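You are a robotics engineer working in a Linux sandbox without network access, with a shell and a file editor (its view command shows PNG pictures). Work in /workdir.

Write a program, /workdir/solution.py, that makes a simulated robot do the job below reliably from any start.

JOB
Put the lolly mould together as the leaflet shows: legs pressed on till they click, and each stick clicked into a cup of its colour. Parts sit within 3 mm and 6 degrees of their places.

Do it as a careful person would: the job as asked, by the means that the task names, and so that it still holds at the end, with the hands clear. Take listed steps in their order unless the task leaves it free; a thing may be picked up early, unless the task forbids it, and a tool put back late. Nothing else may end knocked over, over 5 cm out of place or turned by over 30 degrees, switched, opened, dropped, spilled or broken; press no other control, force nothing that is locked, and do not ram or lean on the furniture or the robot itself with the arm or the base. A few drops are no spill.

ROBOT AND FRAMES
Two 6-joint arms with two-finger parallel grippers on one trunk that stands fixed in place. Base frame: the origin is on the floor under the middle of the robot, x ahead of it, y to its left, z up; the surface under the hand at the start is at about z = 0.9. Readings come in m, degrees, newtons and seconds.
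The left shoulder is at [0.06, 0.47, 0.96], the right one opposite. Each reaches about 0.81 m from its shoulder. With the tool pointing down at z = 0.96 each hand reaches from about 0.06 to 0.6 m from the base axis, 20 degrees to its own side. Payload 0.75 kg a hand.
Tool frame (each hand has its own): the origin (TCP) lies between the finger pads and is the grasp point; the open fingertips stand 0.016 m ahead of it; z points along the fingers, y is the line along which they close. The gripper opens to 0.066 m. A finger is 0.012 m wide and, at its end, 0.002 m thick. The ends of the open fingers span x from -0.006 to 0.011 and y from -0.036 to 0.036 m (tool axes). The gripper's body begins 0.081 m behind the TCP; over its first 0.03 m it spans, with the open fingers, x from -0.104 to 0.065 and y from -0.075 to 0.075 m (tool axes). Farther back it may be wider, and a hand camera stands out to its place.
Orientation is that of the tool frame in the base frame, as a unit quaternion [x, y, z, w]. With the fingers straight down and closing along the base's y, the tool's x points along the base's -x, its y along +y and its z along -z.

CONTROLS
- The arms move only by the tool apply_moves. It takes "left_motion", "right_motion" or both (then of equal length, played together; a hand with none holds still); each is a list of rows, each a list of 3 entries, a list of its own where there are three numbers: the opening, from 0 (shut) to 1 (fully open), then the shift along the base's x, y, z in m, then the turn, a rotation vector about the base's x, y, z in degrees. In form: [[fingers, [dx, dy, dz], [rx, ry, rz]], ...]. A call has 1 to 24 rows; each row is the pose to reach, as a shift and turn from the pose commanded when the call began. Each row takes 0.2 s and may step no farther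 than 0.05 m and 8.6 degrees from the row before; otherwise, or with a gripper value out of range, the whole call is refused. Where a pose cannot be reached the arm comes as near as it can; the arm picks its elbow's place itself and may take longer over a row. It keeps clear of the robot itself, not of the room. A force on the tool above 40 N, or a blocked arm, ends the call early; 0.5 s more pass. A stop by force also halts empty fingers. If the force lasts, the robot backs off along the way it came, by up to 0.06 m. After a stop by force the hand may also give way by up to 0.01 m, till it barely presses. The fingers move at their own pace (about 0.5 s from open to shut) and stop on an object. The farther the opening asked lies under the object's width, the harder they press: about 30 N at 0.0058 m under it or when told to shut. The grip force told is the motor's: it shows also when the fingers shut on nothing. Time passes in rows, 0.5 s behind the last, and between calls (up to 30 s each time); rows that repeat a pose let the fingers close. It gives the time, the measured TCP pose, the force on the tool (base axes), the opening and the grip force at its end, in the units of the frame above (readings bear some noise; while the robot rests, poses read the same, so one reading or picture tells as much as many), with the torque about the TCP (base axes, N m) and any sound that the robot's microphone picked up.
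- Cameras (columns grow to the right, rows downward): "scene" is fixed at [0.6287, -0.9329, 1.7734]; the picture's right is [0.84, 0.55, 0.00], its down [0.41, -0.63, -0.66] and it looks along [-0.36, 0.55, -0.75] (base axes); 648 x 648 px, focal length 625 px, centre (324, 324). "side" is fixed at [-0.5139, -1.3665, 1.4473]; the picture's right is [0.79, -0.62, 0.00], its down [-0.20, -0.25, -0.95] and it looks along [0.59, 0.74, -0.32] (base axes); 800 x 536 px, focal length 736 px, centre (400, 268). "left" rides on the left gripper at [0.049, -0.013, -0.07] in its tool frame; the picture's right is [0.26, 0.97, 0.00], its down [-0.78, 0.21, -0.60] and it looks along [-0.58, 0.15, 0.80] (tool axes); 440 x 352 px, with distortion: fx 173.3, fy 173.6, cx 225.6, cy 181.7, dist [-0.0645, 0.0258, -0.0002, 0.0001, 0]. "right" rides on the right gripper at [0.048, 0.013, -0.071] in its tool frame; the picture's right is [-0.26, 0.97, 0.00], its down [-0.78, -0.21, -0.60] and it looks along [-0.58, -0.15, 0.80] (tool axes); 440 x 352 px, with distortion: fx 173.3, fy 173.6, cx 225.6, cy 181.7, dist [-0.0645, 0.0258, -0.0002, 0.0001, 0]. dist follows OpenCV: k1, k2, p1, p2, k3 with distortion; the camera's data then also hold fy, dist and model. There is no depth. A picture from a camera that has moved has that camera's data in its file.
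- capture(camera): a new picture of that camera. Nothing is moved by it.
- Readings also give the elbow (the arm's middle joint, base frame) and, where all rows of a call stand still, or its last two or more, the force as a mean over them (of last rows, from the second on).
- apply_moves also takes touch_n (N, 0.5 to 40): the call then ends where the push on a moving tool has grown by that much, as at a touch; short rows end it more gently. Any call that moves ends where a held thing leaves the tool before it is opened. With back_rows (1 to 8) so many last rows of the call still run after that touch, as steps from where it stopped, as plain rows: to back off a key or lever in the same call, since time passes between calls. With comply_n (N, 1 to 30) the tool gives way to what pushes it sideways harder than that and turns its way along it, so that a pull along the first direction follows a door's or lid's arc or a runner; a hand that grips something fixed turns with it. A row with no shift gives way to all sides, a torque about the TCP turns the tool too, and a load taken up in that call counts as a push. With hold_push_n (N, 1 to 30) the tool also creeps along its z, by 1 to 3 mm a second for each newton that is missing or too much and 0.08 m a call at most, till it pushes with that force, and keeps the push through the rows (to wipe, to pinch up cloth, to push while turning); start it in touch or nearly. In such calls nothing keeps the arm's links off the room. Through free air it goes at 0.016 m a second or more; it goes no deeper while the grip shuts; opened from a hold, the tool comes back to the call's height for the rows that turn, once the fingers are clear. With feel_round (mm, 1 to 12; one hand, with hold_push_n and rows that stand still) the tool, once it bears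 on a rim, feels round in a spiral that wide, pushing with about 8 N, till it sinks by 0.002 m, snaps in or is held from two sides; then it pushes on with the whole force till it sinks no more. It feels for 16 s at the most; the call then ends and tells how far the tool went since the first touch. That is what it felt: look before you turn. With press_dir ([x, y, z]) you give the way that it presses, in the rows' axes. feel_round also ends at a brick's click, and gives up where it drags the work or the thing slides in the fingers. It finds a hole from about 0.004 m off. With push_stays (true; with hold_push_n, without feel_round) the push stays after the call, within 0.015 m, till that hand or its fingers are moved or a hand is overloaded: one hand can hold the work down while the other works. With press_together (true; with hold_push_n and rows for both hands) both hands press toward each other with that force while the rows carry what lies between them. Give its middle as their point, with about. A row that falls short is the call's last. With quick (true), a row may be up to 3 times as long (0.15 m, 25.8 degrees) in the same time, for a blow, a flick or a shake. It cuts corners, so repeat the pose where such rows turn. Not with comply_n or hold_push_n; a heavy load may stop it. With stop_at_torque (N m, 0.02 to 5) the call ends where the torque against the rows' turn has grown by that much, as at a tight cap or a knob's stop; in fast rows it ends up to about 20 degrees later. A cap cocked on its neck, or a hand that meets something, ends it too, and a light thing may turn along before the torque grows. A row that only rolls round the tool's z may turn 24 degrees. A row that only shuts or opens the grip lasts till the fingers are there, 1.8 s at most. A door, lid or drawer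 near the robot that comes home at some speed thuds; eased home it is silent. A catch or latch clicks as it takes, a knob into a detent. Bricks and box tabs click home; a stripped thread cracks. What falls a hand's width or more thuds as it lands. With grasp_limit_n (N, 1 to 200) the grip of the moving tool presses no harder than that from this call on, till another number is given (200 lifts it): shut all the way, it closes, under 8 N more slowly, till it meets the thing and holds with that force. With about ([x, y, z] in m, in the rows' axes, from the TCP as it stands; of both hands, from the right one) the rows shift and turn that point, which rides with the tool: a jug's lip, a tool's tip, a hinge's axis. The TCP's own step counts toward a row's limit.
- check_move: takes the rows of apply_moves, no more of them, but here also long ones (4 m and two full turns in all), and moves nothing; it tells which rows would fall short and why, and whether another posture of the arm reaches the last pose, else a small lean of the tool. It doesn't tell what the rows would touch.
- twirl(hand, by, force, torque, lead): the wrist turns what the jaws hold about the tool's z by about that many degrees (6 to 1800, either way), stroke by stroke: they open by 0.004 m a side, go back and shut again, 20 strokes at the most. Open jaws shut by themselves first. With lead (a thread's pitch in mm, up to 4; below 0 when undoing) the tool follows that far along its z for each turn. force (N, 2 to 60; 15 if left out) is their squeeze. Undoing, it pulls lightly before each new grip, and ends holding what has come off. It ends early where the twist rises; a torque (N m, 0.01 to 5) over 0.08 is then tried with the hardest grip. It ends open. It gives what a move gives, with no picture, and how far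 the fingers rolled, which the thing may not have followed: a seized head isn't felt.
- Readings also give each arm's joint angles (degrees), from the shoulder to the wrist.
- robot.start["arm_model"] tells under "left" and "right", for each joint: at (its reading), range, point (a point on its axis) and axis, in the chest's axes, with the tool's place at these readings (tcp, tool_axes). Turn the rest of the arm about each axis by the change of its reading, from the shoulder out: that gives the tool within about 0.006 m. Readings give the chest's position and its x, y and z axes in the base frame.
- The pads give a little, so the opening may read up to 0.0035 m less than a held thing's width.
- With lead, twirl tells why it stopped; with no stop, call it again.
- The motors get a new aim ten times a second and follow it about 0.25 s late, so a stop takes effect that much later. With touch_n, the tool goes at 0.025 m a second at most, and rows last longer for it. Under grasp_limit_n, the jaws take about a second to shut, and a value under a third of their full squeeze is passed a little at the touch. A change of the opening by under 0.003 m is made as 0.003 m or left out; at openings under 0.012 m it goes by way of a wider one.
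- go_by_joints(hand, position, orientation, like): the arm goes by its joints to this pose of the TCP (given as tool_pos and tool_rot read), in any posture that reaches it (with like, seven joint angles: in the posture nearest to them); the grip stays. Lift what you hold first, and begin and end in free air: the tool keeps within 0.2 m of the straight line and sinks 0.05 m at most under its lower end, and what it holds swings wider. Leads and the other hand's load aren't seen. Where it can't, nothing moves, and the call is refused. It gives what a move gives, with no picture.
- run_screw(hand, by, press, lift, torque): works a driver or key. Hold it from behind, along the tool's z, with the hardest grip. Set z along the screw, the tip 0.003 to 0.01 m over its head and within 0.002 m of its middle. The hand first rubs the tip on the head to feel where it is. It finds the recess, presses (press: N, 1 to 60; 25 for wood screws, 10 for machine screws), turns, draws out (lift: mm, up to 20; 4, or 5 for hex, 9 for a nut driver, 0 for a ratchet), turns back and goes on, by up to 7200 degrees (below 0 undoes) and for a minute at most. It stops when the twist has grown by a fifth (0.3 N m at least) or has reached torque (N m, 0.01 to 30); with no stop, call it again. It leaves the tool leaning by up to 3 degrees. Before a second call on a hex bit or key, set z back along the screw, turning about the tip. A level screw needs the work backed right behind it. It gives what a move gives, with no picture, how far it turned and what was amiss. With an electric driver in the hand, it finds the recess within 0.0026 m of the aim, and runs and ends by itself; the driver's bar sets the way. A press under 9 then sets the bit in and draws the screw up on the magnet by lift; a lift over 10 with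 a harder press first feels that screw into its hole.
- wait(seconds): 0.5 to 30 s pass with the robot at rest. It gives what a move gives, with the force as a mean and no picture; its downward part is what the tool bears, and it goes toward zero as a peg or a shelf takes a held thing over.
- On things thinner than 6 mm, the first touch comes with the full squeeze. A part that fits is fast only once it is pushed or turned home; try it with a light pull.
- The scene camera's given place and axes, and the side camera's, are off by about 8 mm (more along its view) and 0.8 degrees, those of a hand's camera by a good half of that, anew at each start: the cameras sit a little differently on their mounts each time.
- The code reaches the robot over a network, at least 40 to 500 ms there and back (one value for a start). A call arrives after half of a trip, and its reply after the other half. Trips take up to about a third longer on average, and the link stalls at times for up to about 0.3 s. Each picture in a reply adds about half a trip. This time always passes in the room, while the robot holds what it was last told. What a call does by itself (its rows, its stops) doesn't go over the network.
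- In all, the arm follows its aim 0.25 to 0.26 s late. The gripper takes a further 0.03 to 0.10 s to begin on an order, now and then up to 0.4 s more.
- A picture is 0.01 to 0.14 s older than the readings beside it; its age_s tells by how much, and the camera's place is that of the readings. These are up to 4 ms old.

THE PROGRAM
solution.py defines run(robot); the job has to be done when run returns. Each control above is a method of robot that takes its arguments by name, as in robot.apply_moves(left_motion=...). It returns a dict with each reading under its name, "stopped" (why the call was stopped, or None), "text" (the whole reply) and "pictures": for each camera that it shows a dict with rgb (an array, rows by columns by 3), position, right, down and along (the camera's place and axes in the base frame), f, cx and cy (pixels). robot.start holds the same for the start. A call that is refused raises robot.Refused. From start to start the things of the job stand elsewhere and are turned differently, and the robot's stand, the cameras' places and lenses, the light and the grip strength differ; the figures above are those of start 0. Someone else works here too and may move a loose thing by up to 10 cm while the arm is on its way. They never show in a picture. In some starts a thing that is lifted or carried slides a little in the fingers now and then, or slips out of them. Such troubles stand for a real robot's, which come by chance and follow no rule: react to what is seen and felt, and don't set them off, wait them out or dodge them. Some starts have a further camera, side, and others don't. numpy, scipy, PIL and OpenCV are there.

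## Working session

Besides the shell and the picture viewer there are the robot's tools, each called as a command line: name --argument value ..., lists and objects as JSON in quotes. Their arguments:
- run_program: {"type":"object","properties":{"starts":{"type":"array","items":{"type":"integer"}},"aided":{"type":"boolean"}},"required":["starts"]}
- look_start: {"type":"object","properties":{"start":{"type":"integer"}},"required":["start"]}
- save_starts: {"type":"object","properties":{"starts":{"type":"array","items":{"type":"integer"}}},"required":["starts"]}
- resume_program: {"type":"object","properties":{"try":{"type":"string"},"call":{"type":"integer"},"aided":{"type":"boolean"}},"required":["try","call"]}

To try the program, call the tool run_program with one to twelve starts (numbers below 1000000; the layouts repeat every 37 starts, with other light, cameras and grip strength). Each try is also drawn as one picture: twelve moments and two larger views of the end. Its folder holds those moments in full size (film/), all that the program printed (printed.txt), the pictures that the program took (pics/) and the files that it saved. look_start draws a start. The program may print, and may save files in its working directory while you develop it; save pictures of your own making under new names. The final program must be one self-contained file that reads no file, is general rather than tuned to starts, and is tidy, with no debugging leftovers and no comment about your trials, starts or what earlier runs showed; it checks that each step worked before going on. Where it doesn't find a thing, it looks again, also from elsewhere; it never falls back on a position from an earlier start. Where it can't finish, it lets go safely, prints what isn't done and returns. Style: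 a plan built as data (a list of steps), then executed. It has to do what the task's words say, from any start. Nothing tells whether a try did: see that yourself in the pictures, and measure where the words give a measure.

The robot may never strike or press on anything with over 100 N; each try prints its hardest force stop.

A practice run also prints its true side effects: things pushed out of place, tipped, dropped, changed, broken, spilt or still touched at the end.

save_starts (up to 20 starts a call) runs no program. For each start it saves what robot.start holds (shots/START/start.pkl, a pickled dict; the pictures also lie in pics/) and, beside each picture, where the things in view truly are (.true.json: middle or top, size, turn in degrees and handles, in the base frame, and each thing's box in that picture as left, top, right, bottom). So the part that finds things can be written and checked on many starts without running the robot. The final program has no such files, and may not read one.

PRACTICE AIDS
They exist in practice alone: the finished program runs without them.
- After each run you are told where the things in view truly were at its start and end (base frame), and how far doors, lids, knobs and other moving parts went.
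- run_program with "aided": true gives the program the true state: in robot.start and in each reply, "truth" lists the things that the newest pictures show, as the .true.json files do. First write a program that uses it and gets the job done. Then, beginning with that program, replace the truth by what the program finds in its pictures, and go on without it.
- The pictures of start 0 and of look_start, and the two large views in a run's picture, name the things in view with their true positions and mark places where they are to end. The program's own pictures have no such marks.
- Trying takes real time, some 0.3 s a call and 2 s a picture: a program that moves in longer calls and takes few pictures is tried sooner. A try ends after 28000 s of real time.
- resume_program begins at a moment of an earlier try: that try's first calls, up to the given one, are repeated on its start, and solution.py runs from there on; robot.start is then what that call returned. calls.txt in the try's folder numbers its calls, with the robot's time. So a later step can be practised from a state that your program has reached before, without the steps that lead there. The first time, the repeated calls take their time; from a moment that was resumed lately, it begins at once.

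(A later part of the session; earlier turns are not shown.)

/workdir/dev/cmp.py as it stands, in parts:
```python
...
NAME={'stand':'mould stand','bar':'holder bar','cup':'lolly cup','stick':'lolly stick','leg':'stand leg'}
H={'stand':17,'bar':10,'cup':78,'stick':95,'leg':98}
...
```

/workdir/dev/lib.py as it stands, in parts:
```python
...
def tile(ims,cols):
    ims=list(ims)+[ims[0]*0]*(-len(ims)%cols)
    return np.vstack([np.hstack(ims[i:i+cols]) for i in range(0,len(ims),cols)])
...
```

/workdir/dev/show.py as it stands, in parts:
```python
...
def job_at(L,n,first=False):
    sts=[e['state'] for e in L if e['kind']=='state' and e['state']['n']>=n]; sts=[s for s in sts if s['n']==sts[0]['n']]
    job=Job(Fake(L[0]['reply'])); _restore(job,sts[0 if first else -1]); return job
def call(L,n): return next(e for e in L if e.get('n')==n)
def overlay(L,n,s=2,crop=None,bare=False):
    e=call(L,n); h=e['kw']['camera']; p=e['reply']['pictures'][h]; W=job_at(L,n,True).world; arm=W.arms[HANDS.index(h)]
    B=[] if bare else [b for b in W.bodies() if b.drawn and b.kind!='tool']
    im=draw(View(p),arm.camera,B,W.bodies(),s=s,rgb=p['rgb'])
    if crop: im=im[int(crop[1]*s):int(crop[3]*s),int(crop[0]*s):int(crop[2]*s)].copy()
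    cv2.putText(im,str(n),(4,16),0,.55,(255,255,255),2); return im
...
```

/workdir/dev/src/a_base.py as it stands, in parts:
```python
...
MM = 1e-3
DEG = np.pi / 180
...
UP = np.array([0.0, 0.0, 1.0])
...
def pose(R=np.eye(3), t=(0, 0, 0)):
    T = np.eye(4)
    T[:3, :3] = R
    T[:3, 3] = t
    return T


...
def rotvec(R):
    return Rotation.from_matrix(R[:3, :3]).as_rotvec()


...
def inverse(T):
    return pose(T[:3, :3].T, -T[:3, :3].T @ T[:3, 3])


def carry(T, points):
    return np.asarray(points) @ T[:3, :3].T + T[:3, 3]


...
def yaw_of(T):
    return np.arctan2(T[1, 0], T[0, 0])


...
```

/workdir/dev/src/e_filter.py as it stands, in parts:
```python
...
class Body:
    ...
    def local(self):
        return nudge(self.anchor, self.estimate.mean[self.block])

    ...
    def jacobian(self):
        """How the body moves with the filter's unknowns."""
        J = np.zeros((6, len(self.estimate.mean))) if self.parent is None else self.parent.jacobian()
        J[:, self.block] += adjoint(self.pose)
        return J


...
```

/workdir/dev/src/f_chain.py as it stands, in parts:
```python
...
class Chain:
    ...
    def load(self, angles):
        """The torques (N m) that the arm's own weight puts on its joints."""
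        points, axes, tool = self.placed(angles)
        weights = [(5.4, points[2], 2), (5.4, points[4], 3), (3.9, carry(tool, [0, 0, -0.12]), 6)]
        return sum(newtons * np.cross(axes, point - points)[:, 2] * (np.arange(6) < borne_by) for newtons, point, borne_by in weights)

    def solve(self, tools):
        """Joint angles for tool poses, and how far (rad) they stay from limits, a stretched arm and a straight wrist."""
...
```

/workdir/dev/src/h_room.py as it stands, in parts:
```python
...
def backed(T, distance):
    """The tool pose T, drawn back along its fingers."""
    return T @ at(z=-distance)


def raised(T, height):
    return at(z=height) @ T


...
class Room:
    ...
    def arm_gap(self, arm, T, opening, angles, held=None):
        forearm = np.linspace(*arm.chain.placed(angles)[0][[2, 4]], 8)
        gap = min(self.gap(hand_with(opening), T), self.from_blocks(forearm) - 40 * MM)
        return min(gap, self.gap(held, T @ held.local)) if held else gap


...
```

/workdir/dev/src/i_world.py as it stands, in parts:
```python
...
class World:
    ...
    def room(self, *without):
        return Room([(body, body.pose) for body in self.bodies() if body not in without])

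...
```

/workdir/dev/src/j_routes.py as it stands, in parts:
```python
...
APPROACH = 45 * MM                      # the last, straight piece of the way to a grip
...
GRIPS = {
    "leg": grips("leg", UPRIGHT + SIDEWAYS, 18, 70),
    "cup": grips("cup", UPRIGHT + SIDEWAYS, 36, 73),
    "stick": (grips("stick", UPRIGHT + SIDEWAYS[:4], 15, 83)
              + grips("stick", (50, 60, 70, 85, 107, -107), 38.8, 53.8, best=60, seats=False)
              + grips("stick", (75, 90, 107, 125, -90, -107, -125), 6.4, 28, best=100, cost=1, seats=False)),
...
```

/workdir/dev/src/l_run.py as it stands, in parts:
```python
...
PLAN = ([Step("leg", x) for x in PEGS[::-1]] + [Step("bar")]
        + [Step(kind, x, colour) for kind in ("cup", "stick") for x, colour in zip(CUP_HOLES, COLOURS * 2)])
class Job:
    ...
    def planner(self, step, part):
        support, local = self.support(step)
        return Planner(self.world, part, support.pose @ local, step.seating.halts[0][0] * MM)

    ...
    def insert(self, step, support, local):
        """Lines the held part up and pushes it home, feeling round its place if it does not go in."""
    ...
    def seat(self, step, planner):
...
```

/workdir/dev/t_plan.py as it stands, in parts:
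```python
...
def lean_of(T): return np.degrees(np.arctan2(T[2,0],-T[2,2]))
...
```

```bash
cd /workdir/dev; python3 cmp.py 007_start32 0 130 | cut -c1-170; python3 show.py 007_start32 10 19 23 39 43 49 s=1.5 c=3
```

```text
3 l    cam [+52.6 -18.7 -72.3]
5 r   bar[+5.4 +2.5 -0.0]y-1.0t0.0/0.0 sti[+0.5 +2.1 +0.2]t108.4/107.0 cam [+42.8 +14.9 -67.0]
7 l   sta[-1.4 -1.0 +0.8]y-0.3 bar[+1.1 +1.0 +0.0]y-0.5t0.1/0.0 sti[+1.3 +0.1 +0.4]t0.4/0.0 cam [+52.5 -18.7 -72.3]
10 r   sta[-1.1 -0.2 +0.8]y+0.0 bar[-0.6 +1.3 +0.0]y-0.2t0.1/0.0 leg[-1.4 +1.0 -0.2]t0.1/0.0 cam [+42.8 +15.0 -67.0]
12 r   sta[-1.1 +0.5 +0.8]y-0.0 bar[-0.6 +1.9 +0.0]y-0.1t0.1/0.0 leg[-1.0 +1.5 -0.1]t0.3/0.0 cam [+42.8 +15.0 -67.0]
17 r * sta[+1.1 +1.0 +0.8]y+0.2 bar[-0.2 +2.0 +0.0]y+0.1t0.1/0.0 leg[-1.9 +1.6 +2.0]t0.9/2.0 cam [+42.8 +15.0 -67.0]
19 r * sta[+2.4 +0.6 +0.8]y+0.4 bar[-0.1 +1.5 +0.0]y+0.2t0.1/0.0 leg[-2.8 +1.4 +3.3]t0.1/1.0 cam [+42.8 +15.0 -67.0]
23 r * sta[+3.7 +1.5 +0.8]y-0.2 bar[-0.0 +1.5 +0.0]y+0.2t0.1/0.0 leg[-2.6 +2.4 +3.5]t2.0/2.0 cam [+42.8 +15.0 -67.0]
27 r * sta[+3.5 +1.2 +0.8]y+0.7 bar[-0.0 +1.4 +0.0]y+0.3t0.1/0.0 leg[-2.3 +1.9 +4.2]t1.1/1.0 cam [+42.8 +15.0 -67.0]
30 r * sta[+3.3 +1.1 +0.8]y+0.6 bar[+0.0 +1.4 +0.0]y+0.3t0.1/0.0 leg[-2.6 +2.9 +4.4]t2.2/2.0 cam [+42.8 +14.9 -67.0]
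34 r * sta[+3.6 +0.5 +0.8]y+1.2 bar[-0.0 +1.2 +0.0]y+0.2t0.1/0.0 leg[-3.1 +2.4 +4.5]t2.8/3.0 cam [+42.8 +14.9 -67.0]
39 r * sta[+4.8 -0.4 +0.8]y+0.6 bar[-0.0 +1.0 +0.0]y+0.2t0.1/0.0 leg[-2.5 +2.2 +4.4]t2.9/3.0 cam [+42.8 +14.9 -67.0]
43 r * sta[+4.8 +0.6 +0.8]y+0.6 bar[-0.0 +1.0 +0.0]y+0.2t0.1/0.0 leg[-0.7 +1.4 +7.0]t0.8/2.0 cam [+42.8 +14.9 -67.0]
47 r * bar[-0.0 +1.3 +0.0]y+0.2t0.0/0.0 leg[+0.5 +1.0 +1.7]t42.9/43.0 cam [+42.8 +15.0 -67.0]
49 r * sta[+1.9 +2.1 +0.6]y-0.1 bar[+0.3 +1.1 -0.0]y+0.1t0.1/0.0 leg[-1.3 +0.5 +4.9]t0.5/1.0 cam [+42.8 +15.0 -67.0]
53 r * bar[+0.3 +1.8 +0.0]y+0.2t0.0/0.0 leg[+0.9 +1.7 +0.1]t43.6/44.0 cam [+42.8 +15.0 -67.0]
55 r * sta[+1.5 +2.2 +0.6]y-0.2 bar[+0.3 +1.5 +0.0]y+0.1t0.0/0.0 leg[-1.7 +0.7 +4.4]t1.0/1.0 cam [+42.8 +15.0 -67.0]
59 r * bar[+0.3 +1.7 +0.0]y+0.1t0.0/0.0 leg[+0.6 +2.2 -0.5]t43.6/43.0 cam [+42.8 +15.0 -67.0]
61 r * sta[+1.7 +2.6 +0.6]y-0.2 bar[+0.4 +1.7 +0.0]y+0.1t0.0/0.0 leg[-1.6 +1.2 +4.6]t3.5/4.0 cam [+42.8 +15.0 -67.0]
65 r * bar[+0.4 +1.8 +0.0]y+0.1t0.0/0.0 leg[+1.0 +1.5 -1.0]t39.4/39.0 cam [+42.8 +15.0 -67.0]
67 r * sta[+1.3 +2.3 +0.6]y-0.3 bar[+0.3 +1.8 +0.0]y+0.0t0.0/0.0 leg[-1.4 +2.0 +1.6]t0.8/0.0 cam [+42.8 +15.0 -67.0]
69 r * sta[+1.2 +2.1 +0.6]y-0.2 bar[+0.1 +1.6 +0.0]y+0.0t0.0/0.0 leg[-1.9 +2.2 +0.7]t0.2/1.0 cam [+42.8 +15.0 -67.0]
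72 r * sta[+0.5 +1.1 +0.6]y+0.2 bar[+0.0 +1.5 +0.0]y+0.0t0.0/0.0 leg[-1.5 +2.1 +0.9]t1.0/1.0 cam [+42.8 +15.0 -67.0]
79 r * sta[+1.3 +1.3 +0.6]y-0.1 bar[-0.0 +1.4 -0.0]y+0.0t0.0/0.0 leg[-1.5 +2.2 +0.8]t1.3/1.0 cam [+42.8 +15.0 -67.0]
89 l   sta[+2.6 +0.1 +0.6]y+0.9 bar[+1.0 +1.1 +0.2]y-0.1t0.0/0.0 leg[+1.3 +0.9 -0.1]t0.1/0.0 cam [+52.6 -18.7 -72.3]
95 l * sta[+2.0 +0.1 +0.6]y+0.3 bar[+1.1 +0.8 +0.2]y-0.1t0.0/0.0 leg[+3.4 -0.3 -1.2]t1.8/1.0 cam [+52.6 -18.7 -72.4]
101 r   sta[+2.4 -0.6 +0.6]y+0.3 bar[+1.8 +0.1 +0.1]y-0.1t0.1/0.0 leg[+2.8 +0.6 -0.2]t0.2/0.0 cam [+42.8 +15.0 -67.0]
106 r * sta[+2.1 -0.1 +0.7]y+0.3 bar[+1.8 +0.1 +0.1]y-0.1t0.1/0.0 leg[+1.2 +0.1 +0.1]t0.7/1.0 cam [+42.8 +15.0 -67.0]
108 r * sta[+1.9 -0.0 +0.7]y+0.3 bar[+1.7 +0.1 +0.2]y-0.1t0.1/0.0 leg[+1.9 -0.2 +0.4]t0.3/0.0 cam [+42.8 +15.0 -67.0]
117 l   sta[+2.9 +2.9 +0.7]y-0.7 bar[+1.7 +0.0 +0.1]y-0.2t0.1/0.0 sti[+2.2 +0.2 +0.5]t0.2/0.0 cam [+52.6 -18.7 -72.4]
123 l * sta[+1.3 -0.4 +0.8]y-0.3 bar[+1.6 -0.2 +0.9]y+0.2t2.7/3.0 cup[+2.2 -0.9 -0.3]t0.8/0.0 cam [+52.6 -18.7 -72.4]
125 r   sta[+1.2 -0.3 +0.8]y-0.3 bar[+0.8 +0.3 +0.4]y-0.1t2.7/3.0 leg[+2.1 -0.4 -0.4]t0.1/0.0 cam [+42.8 +15.0 -67.0]
```

```bash
cd /workdir/runs; grep -n "FETCH\|FAILED\|PUSHED\|take\|set down\|hand over" 007_start32/trace.txt | cut -d: -f2- | cut -c1-100 | awk 'NR>28' | awk '{printf "%s | ", $0} NR%2==0{print ""}' | sed 's/  */ /g'
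```

```text
 141 268 PUSHED bar True | 145 276 FETCH pink cup at -110 mm real 667 | 
 145 276 take left pink cup lean 32 w 36 [578.7 239.6 903.7] | 150 286 set down [432.2 29.9 899.5] | 
 156 302 take right pink cup lean 32 w 36 [435.5 29.6 899.5] | 171 329 PUSHED cup True | 
 174 332 FETCH yellow cup at -66 mm real 789 | 174 332 take left yellow cup lean 50 w 36 [578.6 119.5 903.7] | 
 181 345 set down [431.6 -90. 899.4] | 187 361 take right yellow cup lean 22 w 36 [431.9 -91. 899.4] | 
 201 386 PUSHED cup True | 204 390 FETCH teal cup at -22 mm real 917 | 
 204 390 take left teal cup lean 32 w 36 [578.1 179.9 903.4] | 211 402 set down [432.2 30.2 899.5] | 
 219 418 take right teal cup lean 32 w 36 [432.8 28.3 899.5] | 230 441 PUSHED cup True | 
 233 445 FETCH pink cup at 22 mm real 1003 | 233 445 take left pink cup lean 32 w 36 [578.4 300.1 903.5] | 
 238 455 set down [432.2 30.5 899.5] | 244 471 take right pink cup lean 32 w 36 [434. 28.2 899.5] | 
 259 498 PUSHED cup True | 262 502 FETCH yellow cup at 66 mm real 1126 | 
 262 502 take left yellow cup lean 32 w 36 [578.6 360.1 903.6] | 267 512 set down [462.3 30.6 899.4] | 
 274 530 take right yellow cup lean 42 w 36 [465.3 29.3 899.4] | 286 554 PUSHED cup True | 
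 289 557 FETCH teal cup at 110 mm real 1243 | 289 557 take left teal cup lean 32 w 36 [577.5 420.5 903.6] | 
 294 568 set down [461.4 30.7 899.3] | 302 586 take right teal cup lean 42 w 36 [463. 30.5 899.3] | 
 313 609 PUSHED cup True | 316 613 FETCH pink stick at -110 mm real 1347 | 
 316 613 take left pink stick lean 70 w 39 [517.9 181. 903.5] | 323 632 hand over | 
 342 670 PUSHED stick True | 344 674 FETCH yellow stick at -66 mm real 1474 | 
 344 674 take left yellow stick lean 90 w 6 [453.2 2.2 935.1] | 350 693 hand over | 
 368 726 PUSHED stick True | 370 729 FETCH teal stick at -22 mm real 1573 | 
 370 729 take left teal stick lean 70 w 39 [518.1 240.9 903.6] | 375 743 hand over | 
 395 784 PUSHED stick True | 397 787 FETCH pink stick at 22 mm real 1690 | 
 397 787 take left pink stick lean 60 w 39 [518.3 420.9 903.8] | 402 802 hand over | 
 421 842 PUSHED stick True | 423 845 FETCH yellow stick at 66 mm real 1805 | 
 423 845 take left yellow stick lean 60 w 39 [518.6 361.1 903.8] | 428 859 hand over | 
 440 887 !! FAILED the stand is not where it was | 442 890 FETCH yellow stick at 66 mm real 1886 | 
 444 892 !! FAILED the stand is not where it was | 446 894 FETCH yellow stick at 66 mm real 1894 | 
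 448 896 !! FAILED the stand is not where it was | 450 899 FETCH yellow stick at 66 mm real 1901 | 
 451 899 !! FAILED the stand is not where it was | 453 902 FETCH yellow stick at 66 mm real 1906 | 
 454 902 !! FAILED the stand is not where it was | 456 905 FETCH yellow stick at 66 mm real 1913 | 
 458 906 !! FAILED the stand is not where it was | 460 910 FETCH yellow stick at 66 mm real 1922 | 
 462 911 !! FAILED the stand is not where it was | 464 914 FETCH yellow stick at 66 mm real 1930 | 
 465 914 !! FAILED the stand is not where it was | 473 930 FETCH teal stick at 110 mm real 1971 | 
 473 930 take left teal stick lean 60 w 39 [518.3 300.8 903.7] | 479 945 hand over | 
 501 992 PUSHED stick True | 
```

View /workdir/v/a.png

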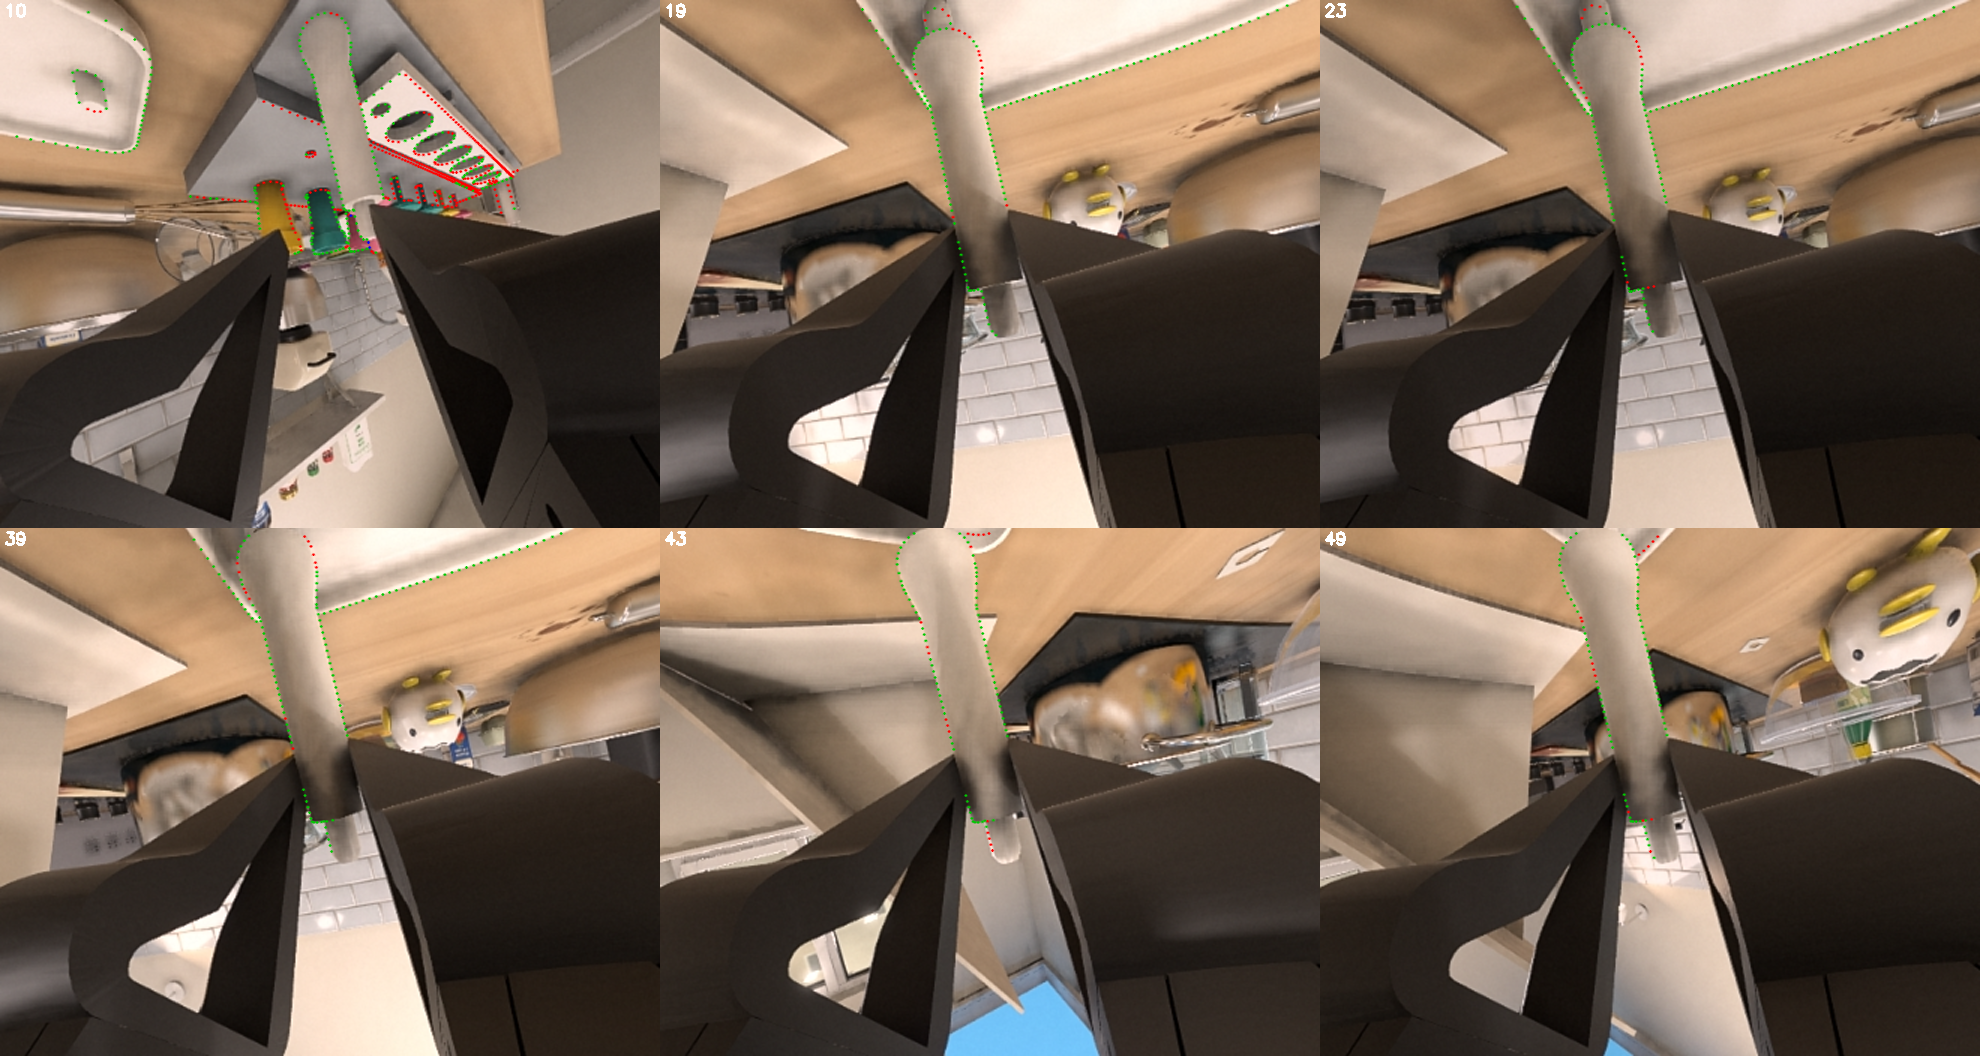

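```bash
cd /workdir/dev; grep -n "" ../runs/007_start32/trace.txt | cut -d: -f2- | awk '$1>=423 && $1<=466' | cut -c1-190; python3 show.py 007_start32 338 416 440 444 448 496 s=1.5 c=3 2>&1 | tail -1; grep "watch r" ../runs/007_start32/trace.txt | awk '$1>=330' | grep held | cut -c1-110
```

```text
 423   845    glide r miss [0.6 0.1 1.4] [-0.3  0.2 -0.2] F [ 0.7 -0.8 -4.2]
 423   845 FETCH yellow stick at 66 mm real 1805
 423   845  take left yellow stick lean 60 w 39 [518.6 361.1 903.8]
 425   853    watch l kit 0.97/275/0.6 stand 0.33/30/0.7! stick 0.89/115/0.7 err [-1.  -0.1 -1.2] [-0.4  1.1 -0.2] 
 426   856    glide l miss [ 0.1 -0.6  1.5] [ 0.3 -0.3  0. ] F [11.4  1.6 -1. ]
 427   858    grip l gap 36.6 F [ 9.4  1.6 -0.2]
 428   859    glide l miss [-0.1 -0.1  1.3] [-0.  -0.3 -0. ] F [-0.8 -0.7 -3.7]
 428   859  hand over
 431   867    watch l bar 0.97/88/1.3 stand 0.96/69/2.0 stick 0.94/181/0.9 err [-0.9 -0.4 -2.2] [-0.4  2.6 -1.7]  held [ 0.  -1.1 -0. ] [ 4.   0.1 -0.9]
 433   871    watch r kit 0.98/216/1.0 stick 0.88/93/1.4 err [-1.4  0.1  4. ] [  5.6 -17.2  -2. ] 
 434   873    glide r miss [-1.4  0.8  0.6] [-0.1 -0.1  0.2] F [-6.2 -8.5 -2.2]
 435   875    grip r gap 13.3 F [-4.7 -7.5 -0.2]
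 436   876    grip l gap 52.4 F [ 1.2 -1.3  1.5]
 437   878    glide l miss [-0.   0.8  0.8] [-0.1 -0.1 -0.1] F [-0.8  0.3 -4.9]
 438   883 SEAT yellow stick at 66 mm
 440   887    watch r bar 0.00/6/0.0! stick 0.93/117/0.5 cup 0.00/8/0.0! err [-2.   4.7  0.7] [  5.1 -10.5  11.8]  held [ 0.1 -1.8 -0.1] [ 1.   0.1 -0.2]
 440   887 !! FAILED the stand is not where it was
 440   887    off 5.2 up 65.3 tilt 2.0 [ 5.1  0.9 65.3]
 441   889    glide r miss [-0.  -0.1 -0. ] [ 0.  0. -0.] F [6.  8.  1.6]
 442   890    grip r gap 13.3 F [5.6 7.1 1.2]
 442   890 FETCH yellow stick at 66 mm real 1886
 442   890 SEAT yellow stick at 66 mm
 444   892    watch r bar 0.00/8/0.0! stick 0.92/117/0.3 cup 0.00/9/0.0! err [-2.2  4.7  0.5] [ 4.6 -9.8 11.3]  held [ 0.1 -2.2 -0.1] [ 1.1  0.1 -0.5]
 444   892 !! FAILED the stand is not where it was
 444   892    off 1.2 up 67.9 tilt 0.7 [ 0.8 -0.8 67.9]
 445   893    glide r miss [-0.1 -0.3  2.5] [ 0.3 -0.2 -0.2] F [ -8.6 -12.3  -6. ]
 446   894    grip r gap 13.3 F [ -8.3 -11.1  -4.9]
 446   894 FETCH yellow stick at 66 mm real 1894
 446   894 SEAT yellow stick at 66 mm
 448   896    watch r bar 0.00/11/0.0! stick 0.88/117/0.3 cup 0.00/11/0.0! err [-2.3  4.7  0.4] [ 4.3 -9.4 11.3]  held [ 0.  -1.9 -0. ] [ 1.   0.1 -0.6]
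 448   896 !! FAILED the stand is not where it was
 448   896    off 0.9 up 66.3 tilt 0.5 [-0.5  0.7 66.3]
 449   897    glide r miss [ 0.3 -0.5  0.1] [ 0.  -0.1 -0.4] F [-5.8 -7.7 -3.7]
 450   899    grip r gap 13.3 F [-4.7 -6.9 -4. ]
 450   899 FETCH yellow stick at 66 mm real 1901
 450   899 SEAT yellow stick at 66 mm
 451   899    watch r bar 0.00/10/0.0! stick 0.90/117/0.1 cup 0.00/11/0.0! err [-2.3  4.7  0.3] [ 4.3 -9.3 11.4]  held [ 0.  -1.8 -0. ] [ 1.   0.1 -0.6]
 451   899 !! FAILED the stand is not where it was
 451   899    off 0.3 up 66.5 tilt 0.5 [-0.2  0.2 66.5]
 452   900    glide r miss [-0.2 -0.5 -0. ] [-0.1 -0.  -0.1] F [-6.8 -9.8 -5. ]
 453   902    grip r gap 13.3 F [-5.6 -9.3 -4.7]
 453   902 FETCH yellow stick at 66 mm real 1906
 453   902 SEAT yellow stick at 66 mm
 454   902    watch r bar 0.00/10/0.0! stick 0.88/117/0.1 cup 0.00/10/0.0! err [-2.3  4.7  0.3] [ 4.4 -9.3 11.5]  held [ 0.  -1.8  0. ] [ 1.   0.1 -0.6]
 454   902 !! FAILED the stand is not where it was
 454   902    off 0.5 up 66.7 tilt 0.5 [-0.4 -0.3 66.7]
 455   904    glide r miss [-0.2 -0.5  0.9] [ 0.  -0.  -0.1] F [ -7.2 -11.2  -5.8]
 456   905    grip r gap 13.3 F [ -5.2 -10.   -6. ]
 456   905 FETCH yellow stick at 66 mm real 1913
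 456   905 SEAT yellow stick at 66 mm
 458   906    watch r bar 0.00/10/0.0! stick 0.88/117/0.1 cup 0.00/10/0.0! err [-2.2  4.7  0.5] [ 4.5 -9.7 11.2]  held [-0.  -1.9  0. ] [ 1.1  0.1 -0.7]
 458   906 !! FAILED the stand is not where it was
 458   906    off 0.8 up 68.1 tilt 0.5 [-0.4  0.7 68.1]
 459   908    glide r miss [ 0.2 -0.8  0.6] [-0.3  0.  -0.2] F [-1.3 -1.1 -2.6]
 460   910    grip r gap 13.3 F [4.5 6.1 1.9]
 460   910 FETCH yellow stick at 66 mm real 1922
 460   910 SEAT yellow stick at 66 mm
 462   911    watch r bar 0.00/11/0.0! stick 0.87/117/0.1 cup 0.00/10/0.0! err [-2.3  4.7  0.4] [ 4.5 -9.5 11.3]  held [-0.  -1.8  0. ] [ 1.   0.1 -0.7]
 462   911 !! FAILED the stand is not where it was
 462   911    off 0.7 up 67.4 tilt 0.2 [-0.7  0.2 67.4]
 463   912    glide r miss [ 0.  -0.3  0.4] [ 0.  -0.1 -0.1] F [-2.6 -5.  -2.1]
 464   914    grip r gap 13.3 F [-2.5 -4.9 -1.6]
 464   914 FETCH yellow stick at 66 mm real 1930
 464   914 SEAT yellow stick at 66 mm
 465   914    watch r bar 0.00/11/0.0! stick 0.86/117/0.1 cup 0.00/10/0.0! err [-2.3  4.7  0.4] [ 4.5 -9.5 11.4]  held [-0.  -1.8  0. ] [ 1.1  0.1 -0.8]
 465   914 !! FAILED the stand is not where it was
 465   914    off 0.5 up 67.9 tilt 0.1 [-0.5  0.  67.9]
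 466   916    glide r miss [ 0.2 -0.5  0.9] [-0.1 -0.2 -0.2] F [-5.8 -9.3 -4.3]
KeyError: 'camera'
 335   660    watch r bar 0.93/115/1.2 kit 0.92/49/1.0 stand 0.00/8/0.0! stick 0.97/92/0.4 cup 1.00/26/1.6 err
 338   664    watch r bar 0.96/119/0.6 stand 0.97/34/1.0 stick 0.96/68/0.7 cup 0.82/33/2.7 err [-4.5 -0.4  2.2
 362   716    watch r bar 0.95/57/0.7 stick 0.89/93/0.5 cup 0.93/29/2.1 err [-4.6  1.8  1.4] [ 3.2 -6.   4.8] 
 364   719    watch r bar 0.88/127/1.2 stick 0.85/68/0.9 cup 0.84/32/2.7 err [-4.1  1.9  2. ] [ 2.8 -6.2  5.5]
 388   772    watch r bar 0.94/49/1.1 kit 0.93/15/0.6 stick 0.91/91/0.4 cup 1.00/22/1.4 err [-4.7  2.5  0.6] [
 390   774    watch r bar 0.93/57/0.5 kit 0.95/19/0.7 stick 0.90/91/0.3 cup 0.89/27/0.9 err [-4.7  2.7  0.5] [
 392   777    watch r bar 0.84/117/0.6 stick 0.92/68/0.4 cup 0.58/33/2.7! err [-4.2  2.8  1.6] [ 2.1 -7.   4.6
 414   831    watch r bar 1.00/13/1.1 stick 0.92/105/0.6 cup 1.00/14/1.3 err [-2.7  4.2  0.2] [ 4.3 -8.8 10.9]
 416   834    watch r bar 0.80/61/0.8 stick 0.88/74/0.7 cup 1.00/28/3.8 err [-2.3  4.1  1.2] [  3.8 -10.7  12.
 418   836    watch r bar 0.77/73/1.3 stick 0.85/74/0.3 cup 1.00/24/1.9 err [-2.3  3.9  1.2] [  4.5 -10.4  12.
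 440   887    watch r bar 0.00/6/0.0! stick 0.93/117/0.5 cup 0.00/8/0.0! err [-2.   4.7  0.7] [  5.1 -10.5  11
 444   892    watch r bar 0.00/8/0.0! stick 0.92/117/0.3 cup 0.00/9/0.0! err [-2.2  4.7  0.5] [ 4.6 -9.8 11.3]
 448   896    watch r bar 0.00/11/0.0! stick 0.88/117/0.3 cup 0.00/11/0.0! err [-2.3  4.7  0.4] [ 4.3 -9.4 11.
 451   899    watch r bar 0.00/10/0.0! stick 0.90/117/0.1 cup 0.00/11/0.0! err [-2.3  4.7  0.3] [ 4.3 -9.3 11.
 454   902    watch r bar 0.00/10/0.0! stick 0.88/117/0.1 cup 0.00/10/0.0! err [-2.3  4.7  0.3] [ 4.4 -9.3 11.
 458   906    watch r bar 0.00/10/0.0! stick 0.88/117/0.1 cup 0.00/10/0.0! err [-2.2  4.7  0.5] [ 4.5 -9.7 11.
 462   911    watch r bar 0.00/11/0.0! stick 0.87/117/0.1 cup 0.00/10/0.0! err [-2.3  4.7  0.4] [ 4.5 -9.5 11.
 465   914    watch r bar 0.00/11/0.0! stick 0.86/117/0.1 cup 0.00/10/0.0! err [-2.3  4.7  0.4] [ 4.5 -9.5 11.
 493   980    watch r kit 0.99/209/1.0 bar 1.00/21/0.9 stick 0.95/117/0.6 cup 0.00/10/0.0! err [-3.3 -0.   2.7
 495   983    watch r kit 0.98/241/0.6 bar 0.90/58/0.3 stick 0.90/82/0.4 cup 0.88/26/1.8 err [-2.6 -0.1  3.4] 
```

```bash
cd /workdir/dev; cat > t_sig.py <<'E'
"t_sig.py RUN: filter sigma and true error of held part relative to its support, at looks just before pushes"
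from cmp import *
np.set_printoptions(precision=1,suppress=True,floatmode='fixed',sign='+')
for run in sys.argv[1:]:
  L=load(run); last=None
  for e in L:
    if e['kind']=='capture' and e['kw']['camera']=='right': last=e
    if e['kind']=='state' and e['tag']=='pushed':
        W=job_at(L,last['n'],True).world; p=W.right.held
        if p.kind=='bar': continue
        sup={'leg':W.stand,'cup':W.bar}.get(p.kind) or min((c for c in W.seated if c.kind=='cup'),key=lambda c:np.linalg.norm(c.pose[:2,3]-p.pose[:2,3]))
        pt=carry(p.pose,[0,0,{'leg':0,'cup':.06,'stick':.046}[p.kind]]); J=p.jacobian()-sup.jacobian(); G=J[3:]+np.cross(J[:3].T,pt).T
        sig=np.sqrt(np.diag(G@W.estimate.cov@G.T))/MM
        def err(b,pt):
            c=carry(b.pose,[0,0,H[b.kind]*MM/2]); ts=[t for t in last['reply']['truth'] if t['name']==NAME[b.kind]]
            if not ts: return np.full(3,np.nan)
            t=min(ts,key=lambda t:np.linalg.norm(c-t['centre'])); d=c-t['centre']
            if b.kind in('stand','bar'): d=d+np.cross(UP*((yaw_of(b.pose)/DEG-t['yaw']+90)%180-90)*DEG,pt-c)
            return d/MM
        T=inverse(p.local)
        print(run,last['n'],p.kind,'lean %.0f'%np.degrees(np.arccos(-T[2,2])),'head %.0f'%(np.degrees(np.arctan2(W.right.tool.pose[1,2],W.right.tool.pose[0,2]))),'sig',sig,'err',err(p,pt)-err(sup,pt))
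E
python3 t_sig.py 007_start32 007_start5 005_start5 005_start0
```

```text
007_start32 19 leg lean 50 head 3 sig [+1.1 +0.4 +1.2] err [-6.1 +0.7 +2.4]
007_start32 23 leg lean 52 head 3 sig [+1.3 +0.4 +1.1] err [-5.8 +0.9 +2.6]
007_start32 27 leg lean 53 head 2 sig [+1.5 +0.4 +1.1] err [-7.5 +0.7 +3.3]
007_start32 30 leg lean 55 head 2 sig [+1.6 +0.4 +1.2] err [-7.4 +1.7 +3.6]
007_start32 34 leg lean 58 head 1 sig [+2.0 +0.6 +1.4] err [-9.7 +1.8 +3.7]
007_start32 69 leg lean 55 head -0 sig [+2.0 +0.6 +1.4] err [-2.6 +0.1 +0.1]
007_start32 72 leg lean 56 head -1 sig [+2.3 +0.7 +1.5] err [-2.6 +1.1 +0.3]
007_start32 79 leg lean 56 head -1 sig [+2.6 +0.7 +1.6] err [-2.6 +0.9 +0.2]
007_start32 108 leg lean 42 head 43 sig [+0.4 +0.3 +0.5] err [+0.8 -0.2 -0.4]
007_start32 169 cup lean 34 head 31 sig [+0.4 +0.2 +0.3] err [-3.2 -2.0 +2.2]
007_start32 200 cup lean 24 head 61 sig [+0.7 +1.3 +1.2] err [-2.7 -3.7 +3.4]
007_start32 229 cup lean 33 head 62 sig [+0.6 +1.0 +1.0] err [-1.7 -3.2 +2.3]
007_start32 258 cup lean 32 head 62 sig [+0.7 +1.0 +1.1] err [-2.2 -3.3 +1.5]
007_start32 285 cup lean 39 head 60 sig [+0.5 +0.5 +0.4] err [-1.7 -2.8 +1.3]
007_start32 312 cup lean 43 head 59 sig [+0.4 +0.4 +0.3] err [-1.2 -2.0 +0.7]
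007_start32 338 stick lean 31 head 30 sig [+0.4 +0.2 +0.6] err [+1.3 +0.7 -0.8]
007_start32 364 stick lean 31 head 14 sig [+0.5 +0.1 +0.7] err [+2.3 -0.3 -2.6]
007_start32 392 stick lean 32 head 14 sig [+0.6 +0.8 +0.5] err [+0.2 +1.1 -1.3]
007_start32 418 stick lean 41 head -1 sig [+0.6 +0.2 +0.6] err [+1.6 +0.4 -3.2]
007_start32 495 stick lean 48 head 43 sig [+0.5 +0.3 +0.5] err [+0.7 +0.5 -1.5]
007_start5 18 leg lean 32 head -107 sig [+0.2 +0.7 +0.9] err [-0.4 +0.2 -1.6]
007_start5 46 leg lean 42 head 43 sig [+0.4 +0.3 +0.4] err [+1.4 -0.5 -1.0]
```

```bash
cd /workdir/dev; cat > /tmp/d7.py <<'E'
import sys; sys.path.insert(0,'/workdir/dev')
from show import *
L=load('007_start5')
for n,h in ((56,'left'),(57,'left'),(58,'left'),(69,'left'),(70,'left'),(88,'right')):
    e=call(L,n); r=e['reply']; k=list(e['kw'])[0]; rows=e['kw'][k]
    print(n,k,len(rows),np.array(r[h+'_tool_pos']),r[h+'_finger_gap'],r[h+'_wrist_force'],[ (t['centre'],t['yaw'],t['tilt']) for t in r.get('truth',[]) if 'bar' in t['name']])
    if n in(57,58,88): print('   ',[np.round(np.array(x[1])*1000).astype(int).tolist() for x in rows][:24])
print(call(L,58)['reply']['text'][:400])
job=job_at(L,80); W=job.world; step=PLAN[2]; pl=job.planner(step,W.bar)
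print([(round(-lean_of(g.tool)) if 0 else round(np.degrees(np.arccos(-g.tool[2,2]))),round(g.tool[0,3]*1000),round(float(c),1)) for g,c in pl.seat_costs.items()])
g=W.right.hold; print('hold',np.degrees(np.arccos(-g.tool[2,2])),g.tool[:3,3])
tools=pl.seat@g.tools; st=np.array([raised(tools,.004),backed(tools,APPROACH),raised(tools,pl.rise)]); a,m=W.right.chain.solve(st); print(m/DEG); print(a[:,:,:]/DEG)
for i in range(2): print([pl.room.arm_gap(W.right,st[k,i],g.span,a[k,i])/MM for k in range(3)])
E
python3 /tmp/d7.py
```

```text
56 left_motion 5 [0.357 0.358 0.956] 0.0108 [1.5, -0.2, -4.5] [([0.356, 0.271, 0.946], -89.0, 0)]
57 right_motion 13 [0.358 0.358 0.957] 0.0108 [1.9, -0.4, -3.6] [([0.357, 0.271, 0.947], -89.0, 0)]
    [[3, -18, 5], [4, -37, 14], [3, -64, 25], [-1, -93, 36], [-8, -123, 47], [-17, -151, 58], [-29, -179, 67], [-43, -205, 77], [-60, -231, 86], [-79, -256, 94], [-99, -279, 102], [-115, -295, 107], [-115, -295, 107]]
58 left_motion 15 [0.359 0.357 1.016] 0.0 [0.2, 0.1, -0.4] [([0.357, 0.276, 0.919], -89.0, 0)]
    [[1, -1, 17], [1, -2, 31], [0, -2, 45], [-1, -1, 63], [-2, -1, 72], [8, -21, 73], [15, -36, 78], [21, -54, 83], [26, -76, 89], [31, -101, 94], [33, -128, 99], [32, -157, 102], [28, -189, 105], [26, -200, 105], [26, -200, 105]]
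69 left_motion 24 [0.375 0.172 1.046] 0.0099 [-6.6, 5.0, -3.8] [([0.463, 0.163, 1.032], 173.0, 1)]
70 left_motion 16 [0.385 0.158 1.065] 0.0099 [-5.4, 5.5, -3.7] [([0.387, 0.069, 1.05], 90.0, 2)]
88 right_motion 24 [0.385 0.068 0.958] 0.0095 [-3.9, -5.1, -0.4] [([0.389, 0.069, 0.944], 89.0, 92)]
    [[-2, -1, -2], [-2, -1, -7], [-1, 0, -16], [0, 1, -28], [0, 2, -40], [0, 2, -45], [0, 2, -50], [0, 2, -55], [0, 2, -60], [0, 2, -65], [0, 2, -70], [1, 2, -75], [1, 2, -80], [1, 2, -85], [1, 2, -90], [1, 2, -95], [1, 2, -100], [1, 2, -105], [1, 2, -110], [1, 2, -115], [1, 2, -120], [1, 2, -125], [1, 2, -130], [1, 2, -130]]
time_s: 143.9
left_tool_pos: [0.3595, 0.3571, 1.0163]
left_tool_rot: [-0.017, 1.0, -0.008, -0.012]
left_wrist_force: [0.2, 0.1, -0.4]
left_ft_torque: [0.04, -0.01, 0.03]
left_finger_gap: 0.0
left_gripper_force: 20.3
left_joint angles: [19.8, -6.1, 0.0, 105.3, 1.3, 81.7, 21.6]
left_elbow: [0.086, 0.4608, 1.265]
right_tool_pos: [0.2709, -0.3301, 1.1387]
right_tool_rot: [-0.24, 0.967, 0.015, 0.082]
r
[(0, 4, 2.1), (15, 1, 0.6), (25, 0, 0.4), (35, -2, 1.0), (28, -45, 5.6)]
hold 45.0 [-0.003  0.     0.013]
[[ -3.928  49.585]
 [-29.097  55.643]
 [-20.574  53.462]]
[[[ 51.163  50.865  31.174 -35.159 129.928 125.917]
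  [ 23.293   8.974 101.133  48.996  59.585 -88.824]]

 [[ 53.087  59.032  11.23  -41.511 140.348 117.649]
  [ 18.822   5.324 100.452  47.414  65.643 -88.383]]

 [[ 51.163  57.871  11.23  -43.379 139.987 114.347]
  [ 23.293   7.198  97.137  46.673  63.462 -83.958]]]
[np.float64(30.469074547195994), np.float64(27.64921931339753), np.float64(53.02791641758447)]
[np.float64(2.6736661402034234), np.float64(0.8878681440910654), np.float64(11.658893579670682)]
```

```bash
cd /workdir/dev; cat > /tmp/d7.py <<'E'
import sys; sys.path.insert(0,'/workdir/dev')
from show import *
L=load('007_start5')
for n in (51,63,80):
    job=job_at(L,n); W=job.world; step=PLAN[2]; pl=job.planner(step,W.bar)
    print(n,[(round(np.degrees(np.arccos(-g.tool[2,2]))),round(g.tool[0,3]*1000),round(float(c),1)) for g,c in pl.seat_costs.items()])
    print([ (p.local[:3,3]/MM, rotvec(p.local)/DEG) for p in W.seated])
    for g in GRIPS['bar'][3:8]:
        tools=pl.seat@g.tools; st=np.array([raised(tools,.004),backed(tools,APPROACH),raised(tools,pl.rise)]); a,m=W.right.chain.solve(st)
        print('   ',round(np.degrees(np.arccos(-g.tool[2,2]))),round(g.tool[0,3]*1000),[[round(pl.room.arm_gap(W.right,st[k,i],g.span,a[k,i])/MM,1) for k in range(3)] for i in range(2)])
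E
python3 /tmp/d7.py | sed 's/np.float64//g'; python3 - <<'E'
import sys; sys.path.insert(0,'/workdir/dev')
from show import *
L=load('007_start32'); L5=load('007_start5')
ims=[]
for LL,ns in ((L,range(128,142)),(L5,range(70,76))):
  for e in LL:
    if e['kind']=='capture' and e['n'] in ns:
        p=list(e['reply']['pictures'].values())[0]; im=cv2.resize(np.ascontiguousarray(p['rgb'][...,::-1]),None,fx=1.5,fy=1.5,interpolation=cv2.INTER_CUBIC)
        ims.append(cv2.putText(im,str(e['n'])+e['kw']['camera'],(4,20),0,.7,(0,0,255),2))
cv2.imwrite('/workdir/v/a.png',tile(ims[:9],3))
E
awk '$1>=115 && $1<=146' ../runs/007_start32/trace.txt | cut -c1-190
```

```text
51 [(0, 4, 2.1), (15, 1, 0.5), (25, 0, 0.4), (35, -2, 1.0), (45, -3, 5.1), (28, -45, 3.6), (34, -46, 9.0)]
[(array([146.,   0.,   3.]), array([  0.,   0., -15.])), (array([-146.,    0.,    3.]), array([  0.,   0., 135.]))]
    35 -2 [[(47.3), (45.0), (65.6)], [(25.8), (25.0), (35.2)]]
    45 -3 [[(30.5), (27.6), (53.0)], [(7.2), (5.4), (16.2)]]
    28 -45 [[(20.9), (60.1), (46.9)], [(20.8), (11.8), (28.8)]]
    34 -46 [[(13.1), (51.2), (36.4)], [(11.1), (3.0), (20.4)]]
    40 -46 [[(5.9), (43.0), (28.7)], [(3.1), (-6.6), (12.2)]]
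63 [(0, 4, 2.1), (15, 1, 0.5), (25, 0, 0.4), (35, -2, 1.0), (45, -3, 5.0), (28, -45, 3.6), (34, -46, 9.0)]
[(array([-146.,    0.,    3.]), array([  0.,   0., 135.])), (array([146.,   0.,   3.]), array([  0.,   0., -15.]))]
    35 -2 [[(47.3), (45.0), (65.6)], [(25.8), (25.0), (35.2)]]
    45 -3 [[(30.5), (27.6), (53.0)], [(7.2), (5.4), (16.2)]]
    28 -45 [[(20.9), (60.1), (46.9)], [(20.8), (11.8), (28.8)]]
    34 -46 [[(13.1), (51.2), (36.4)], [(11.1), (3.0), (20.4)]]
    40 -46 [[(5.9), (43.0), (28.7)], [(3.1), (-6.6), (12.2)]]
80 [(0, 4, 2.1), (15, 1, 0.6), (25, 0, 0.4), (35, -2, 1.0), (28, -45, 5.6)]
[(array([-146.,    0.,    3.]), array([  0.,   0., 135.])), (array([146.,   0.,   3.]), array([  0.,   0., -15.]))]
    35 -2 [[(47.3), (45.0), (65.5)], [(22.0), (21.1), (31.0)]]
    45 -3 [[(30.5), (27.6), (53.0)], [(2.7), (0.9), (11.7)]]
    28 -45 [[(20.9), (60.1), (46.9)], [(18.6), (6.4), (23.4)]]
    34 -46 [[(13.1), (51.2), (36.4)], [(7.1), (-3.1), (16.1)]]
    40 -46 [[(5.9), (43.0), (28.7)], [(-3.0), (-12.8), (6.2)]]
 115   220    glide r miss [-0.3 -1.1  0.2] [-0.1  0.1  0.1] F [8.3 8.1 1.2]
 115   220 FETCH bar at 0 mm real 540
 115   220  take left bar lean 24 w 14 [457.7 270.1 914.2]
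 117   223    watch l bar 1.00/346/0.4 kit 0.99/163/1.2 err [ 0.6 -0.6 -1.3] [-1.4 -0.2  0.9] 
 118   225    glide l miss [-0.6 -0.7 -1.4] [-0.1  0.1 -0. ] F [ 0.9 -1.5  2.6]
 119   227    grip l gap 12.0 F [ 0.3 -1.2  5.4]
 120   229    glide l miss [-0.5 -0.1 -0.9] [ 0.   0.5 -0. ] F [-0.8 -0.5 -4.6]
 120   229  hand over
 123   237    watch l kit 0.86/101/0.5 stand 0.87/38/1.7 bar 0.87/283/1.0 err [ 0.3 -0.5 -1.3] [-2.5  0.9 -0.6]  held [-1.  -2.   0.4] [-0.4  0.1 -1. ]
 125   241    watch r kit 1.00/34/0.6 stand 1.00/25/0.9 bar 0.89/350/0.8 err [-4.5  1.3  2. ] [ 1.6 -8.7 -1.1] 
 126   244    glide r miss [-0.9  0.1 -0.1] [ 0.2 -0.2  0.2] F [ -7.9 -11.7  -2.7]
 127   246    grip r gap 47.6 F [-3.2 -4.7  0.6]
 128   248    grip l gap 28.3 F [1.  0.8 0. ]
 129   249    glide l miss [-0.3  0.2 -0.2] [0.  0.1 0.1] F [-0.3 -0.9 -3.8]
 130   253 SEAT bar at 0 mm
 133   261    watch r bar 0.88/517/0.4 err [-1.3 -5.3  0.4] [ -4.9  -5.4 -11.6]  held [0.4 0.3 0. ] [ 0.1 -0.1  0.4]
 134   261    watch l stand 0.91/126/1.0 kit 0.00/10/0.0! leg 0.87/62/0.7 leg 0.91/35/1.2 bar 1.00/127/2.0 err [ 0.2 -0.5 -1.4] [-3.1  0.7 -0.6] 
 134   261    off 5.3 up 41.4 tilt 1.3 [ 1.7 -4.3 39.3]
 135   264    glide r miss [-0.4  1.  -0.9] [ 0.4 -0.   0.2] F [0.9 0.5 1.2]
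 136   264    watch r kit 1.00/13/0.5 bar 0.89/517/0.8 err [-0.9 -6.2  0.2] [ -2.6  -5.  -12.3]  held [ 0.4  0.3 -0. ] [ 0.2 -0.1  0.4]
 137   264    watch l stand 0.90/124/1.6 kit 0.00/10/0.0! leg 0.89/47/0.4 leg 0.87/23/0.5 bar 1.00/176/1.2 err [ 0.1 -0.5 -1.5] [-3.6  0.6 -0.8] 
 137   264    off 1.9 up 21.0 tilt 0.6 [-0.   1.3 19.6]
 138   266    glide r miss [-0.1 -0.4 -3. ] [-0.2  0.5  0. ] F [-1.9 -1.2 -4.2]
 138   266    off 0.5 up 18.4 tilt 0.5 [-0.2 -0.5 17.8]
 139   268    glide r miss [-0.1  0.9  0.7] [-0.1 -0.1 -0.2] F [6.4 2.6 1.6]
 140   268    watch r kit 1.00/13/0.4 bar 0.90/502/0.2 err [-0.9 -6.2  0.4] [ -2.1  -6.  -11.5]  held [0.5 0.3 0. ] [ 0.1 -0.1  0.4]
 141   268    watch l stand 0.89/74/0.7 kit 0.00/10/0.0! leg 0.85/41/0.7 leg 0.80/15/1.0 bar 0.99/215/0.6 err [ 0.1 -0.5 -1.5] [-3.7  0.5 -0.8] 
 141   268    off 0.5 up 0.8 tilt 0.2 [0.  0.5 0.7]
 141   268   PUSHED bar True
 142   271    grip r gap 62.6 F [1.4 1.2 0.5]
 143   272    glide r miss [-0.8  1.2  1.8] [-0.  -0.1  0.2] F [-0.6  0.8 -4.1]
 145   276    watch r bar 0.93/405/0.5 stand 1.00/60/0.8 kit 0.87/55/0.9 err [-0.8 -6.3 -0.1] [ -2.2  -5.2 -11.4] 
 145   276    off 1.3 up 0.0 tilt 0.3 [ 0.1 -0.3 -0. ]
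 145   276 FETCH pink cup at -110 mm real 667
 145   276  take left pink cup lean 32 w 36 [578.7 239.6 903.7]
```

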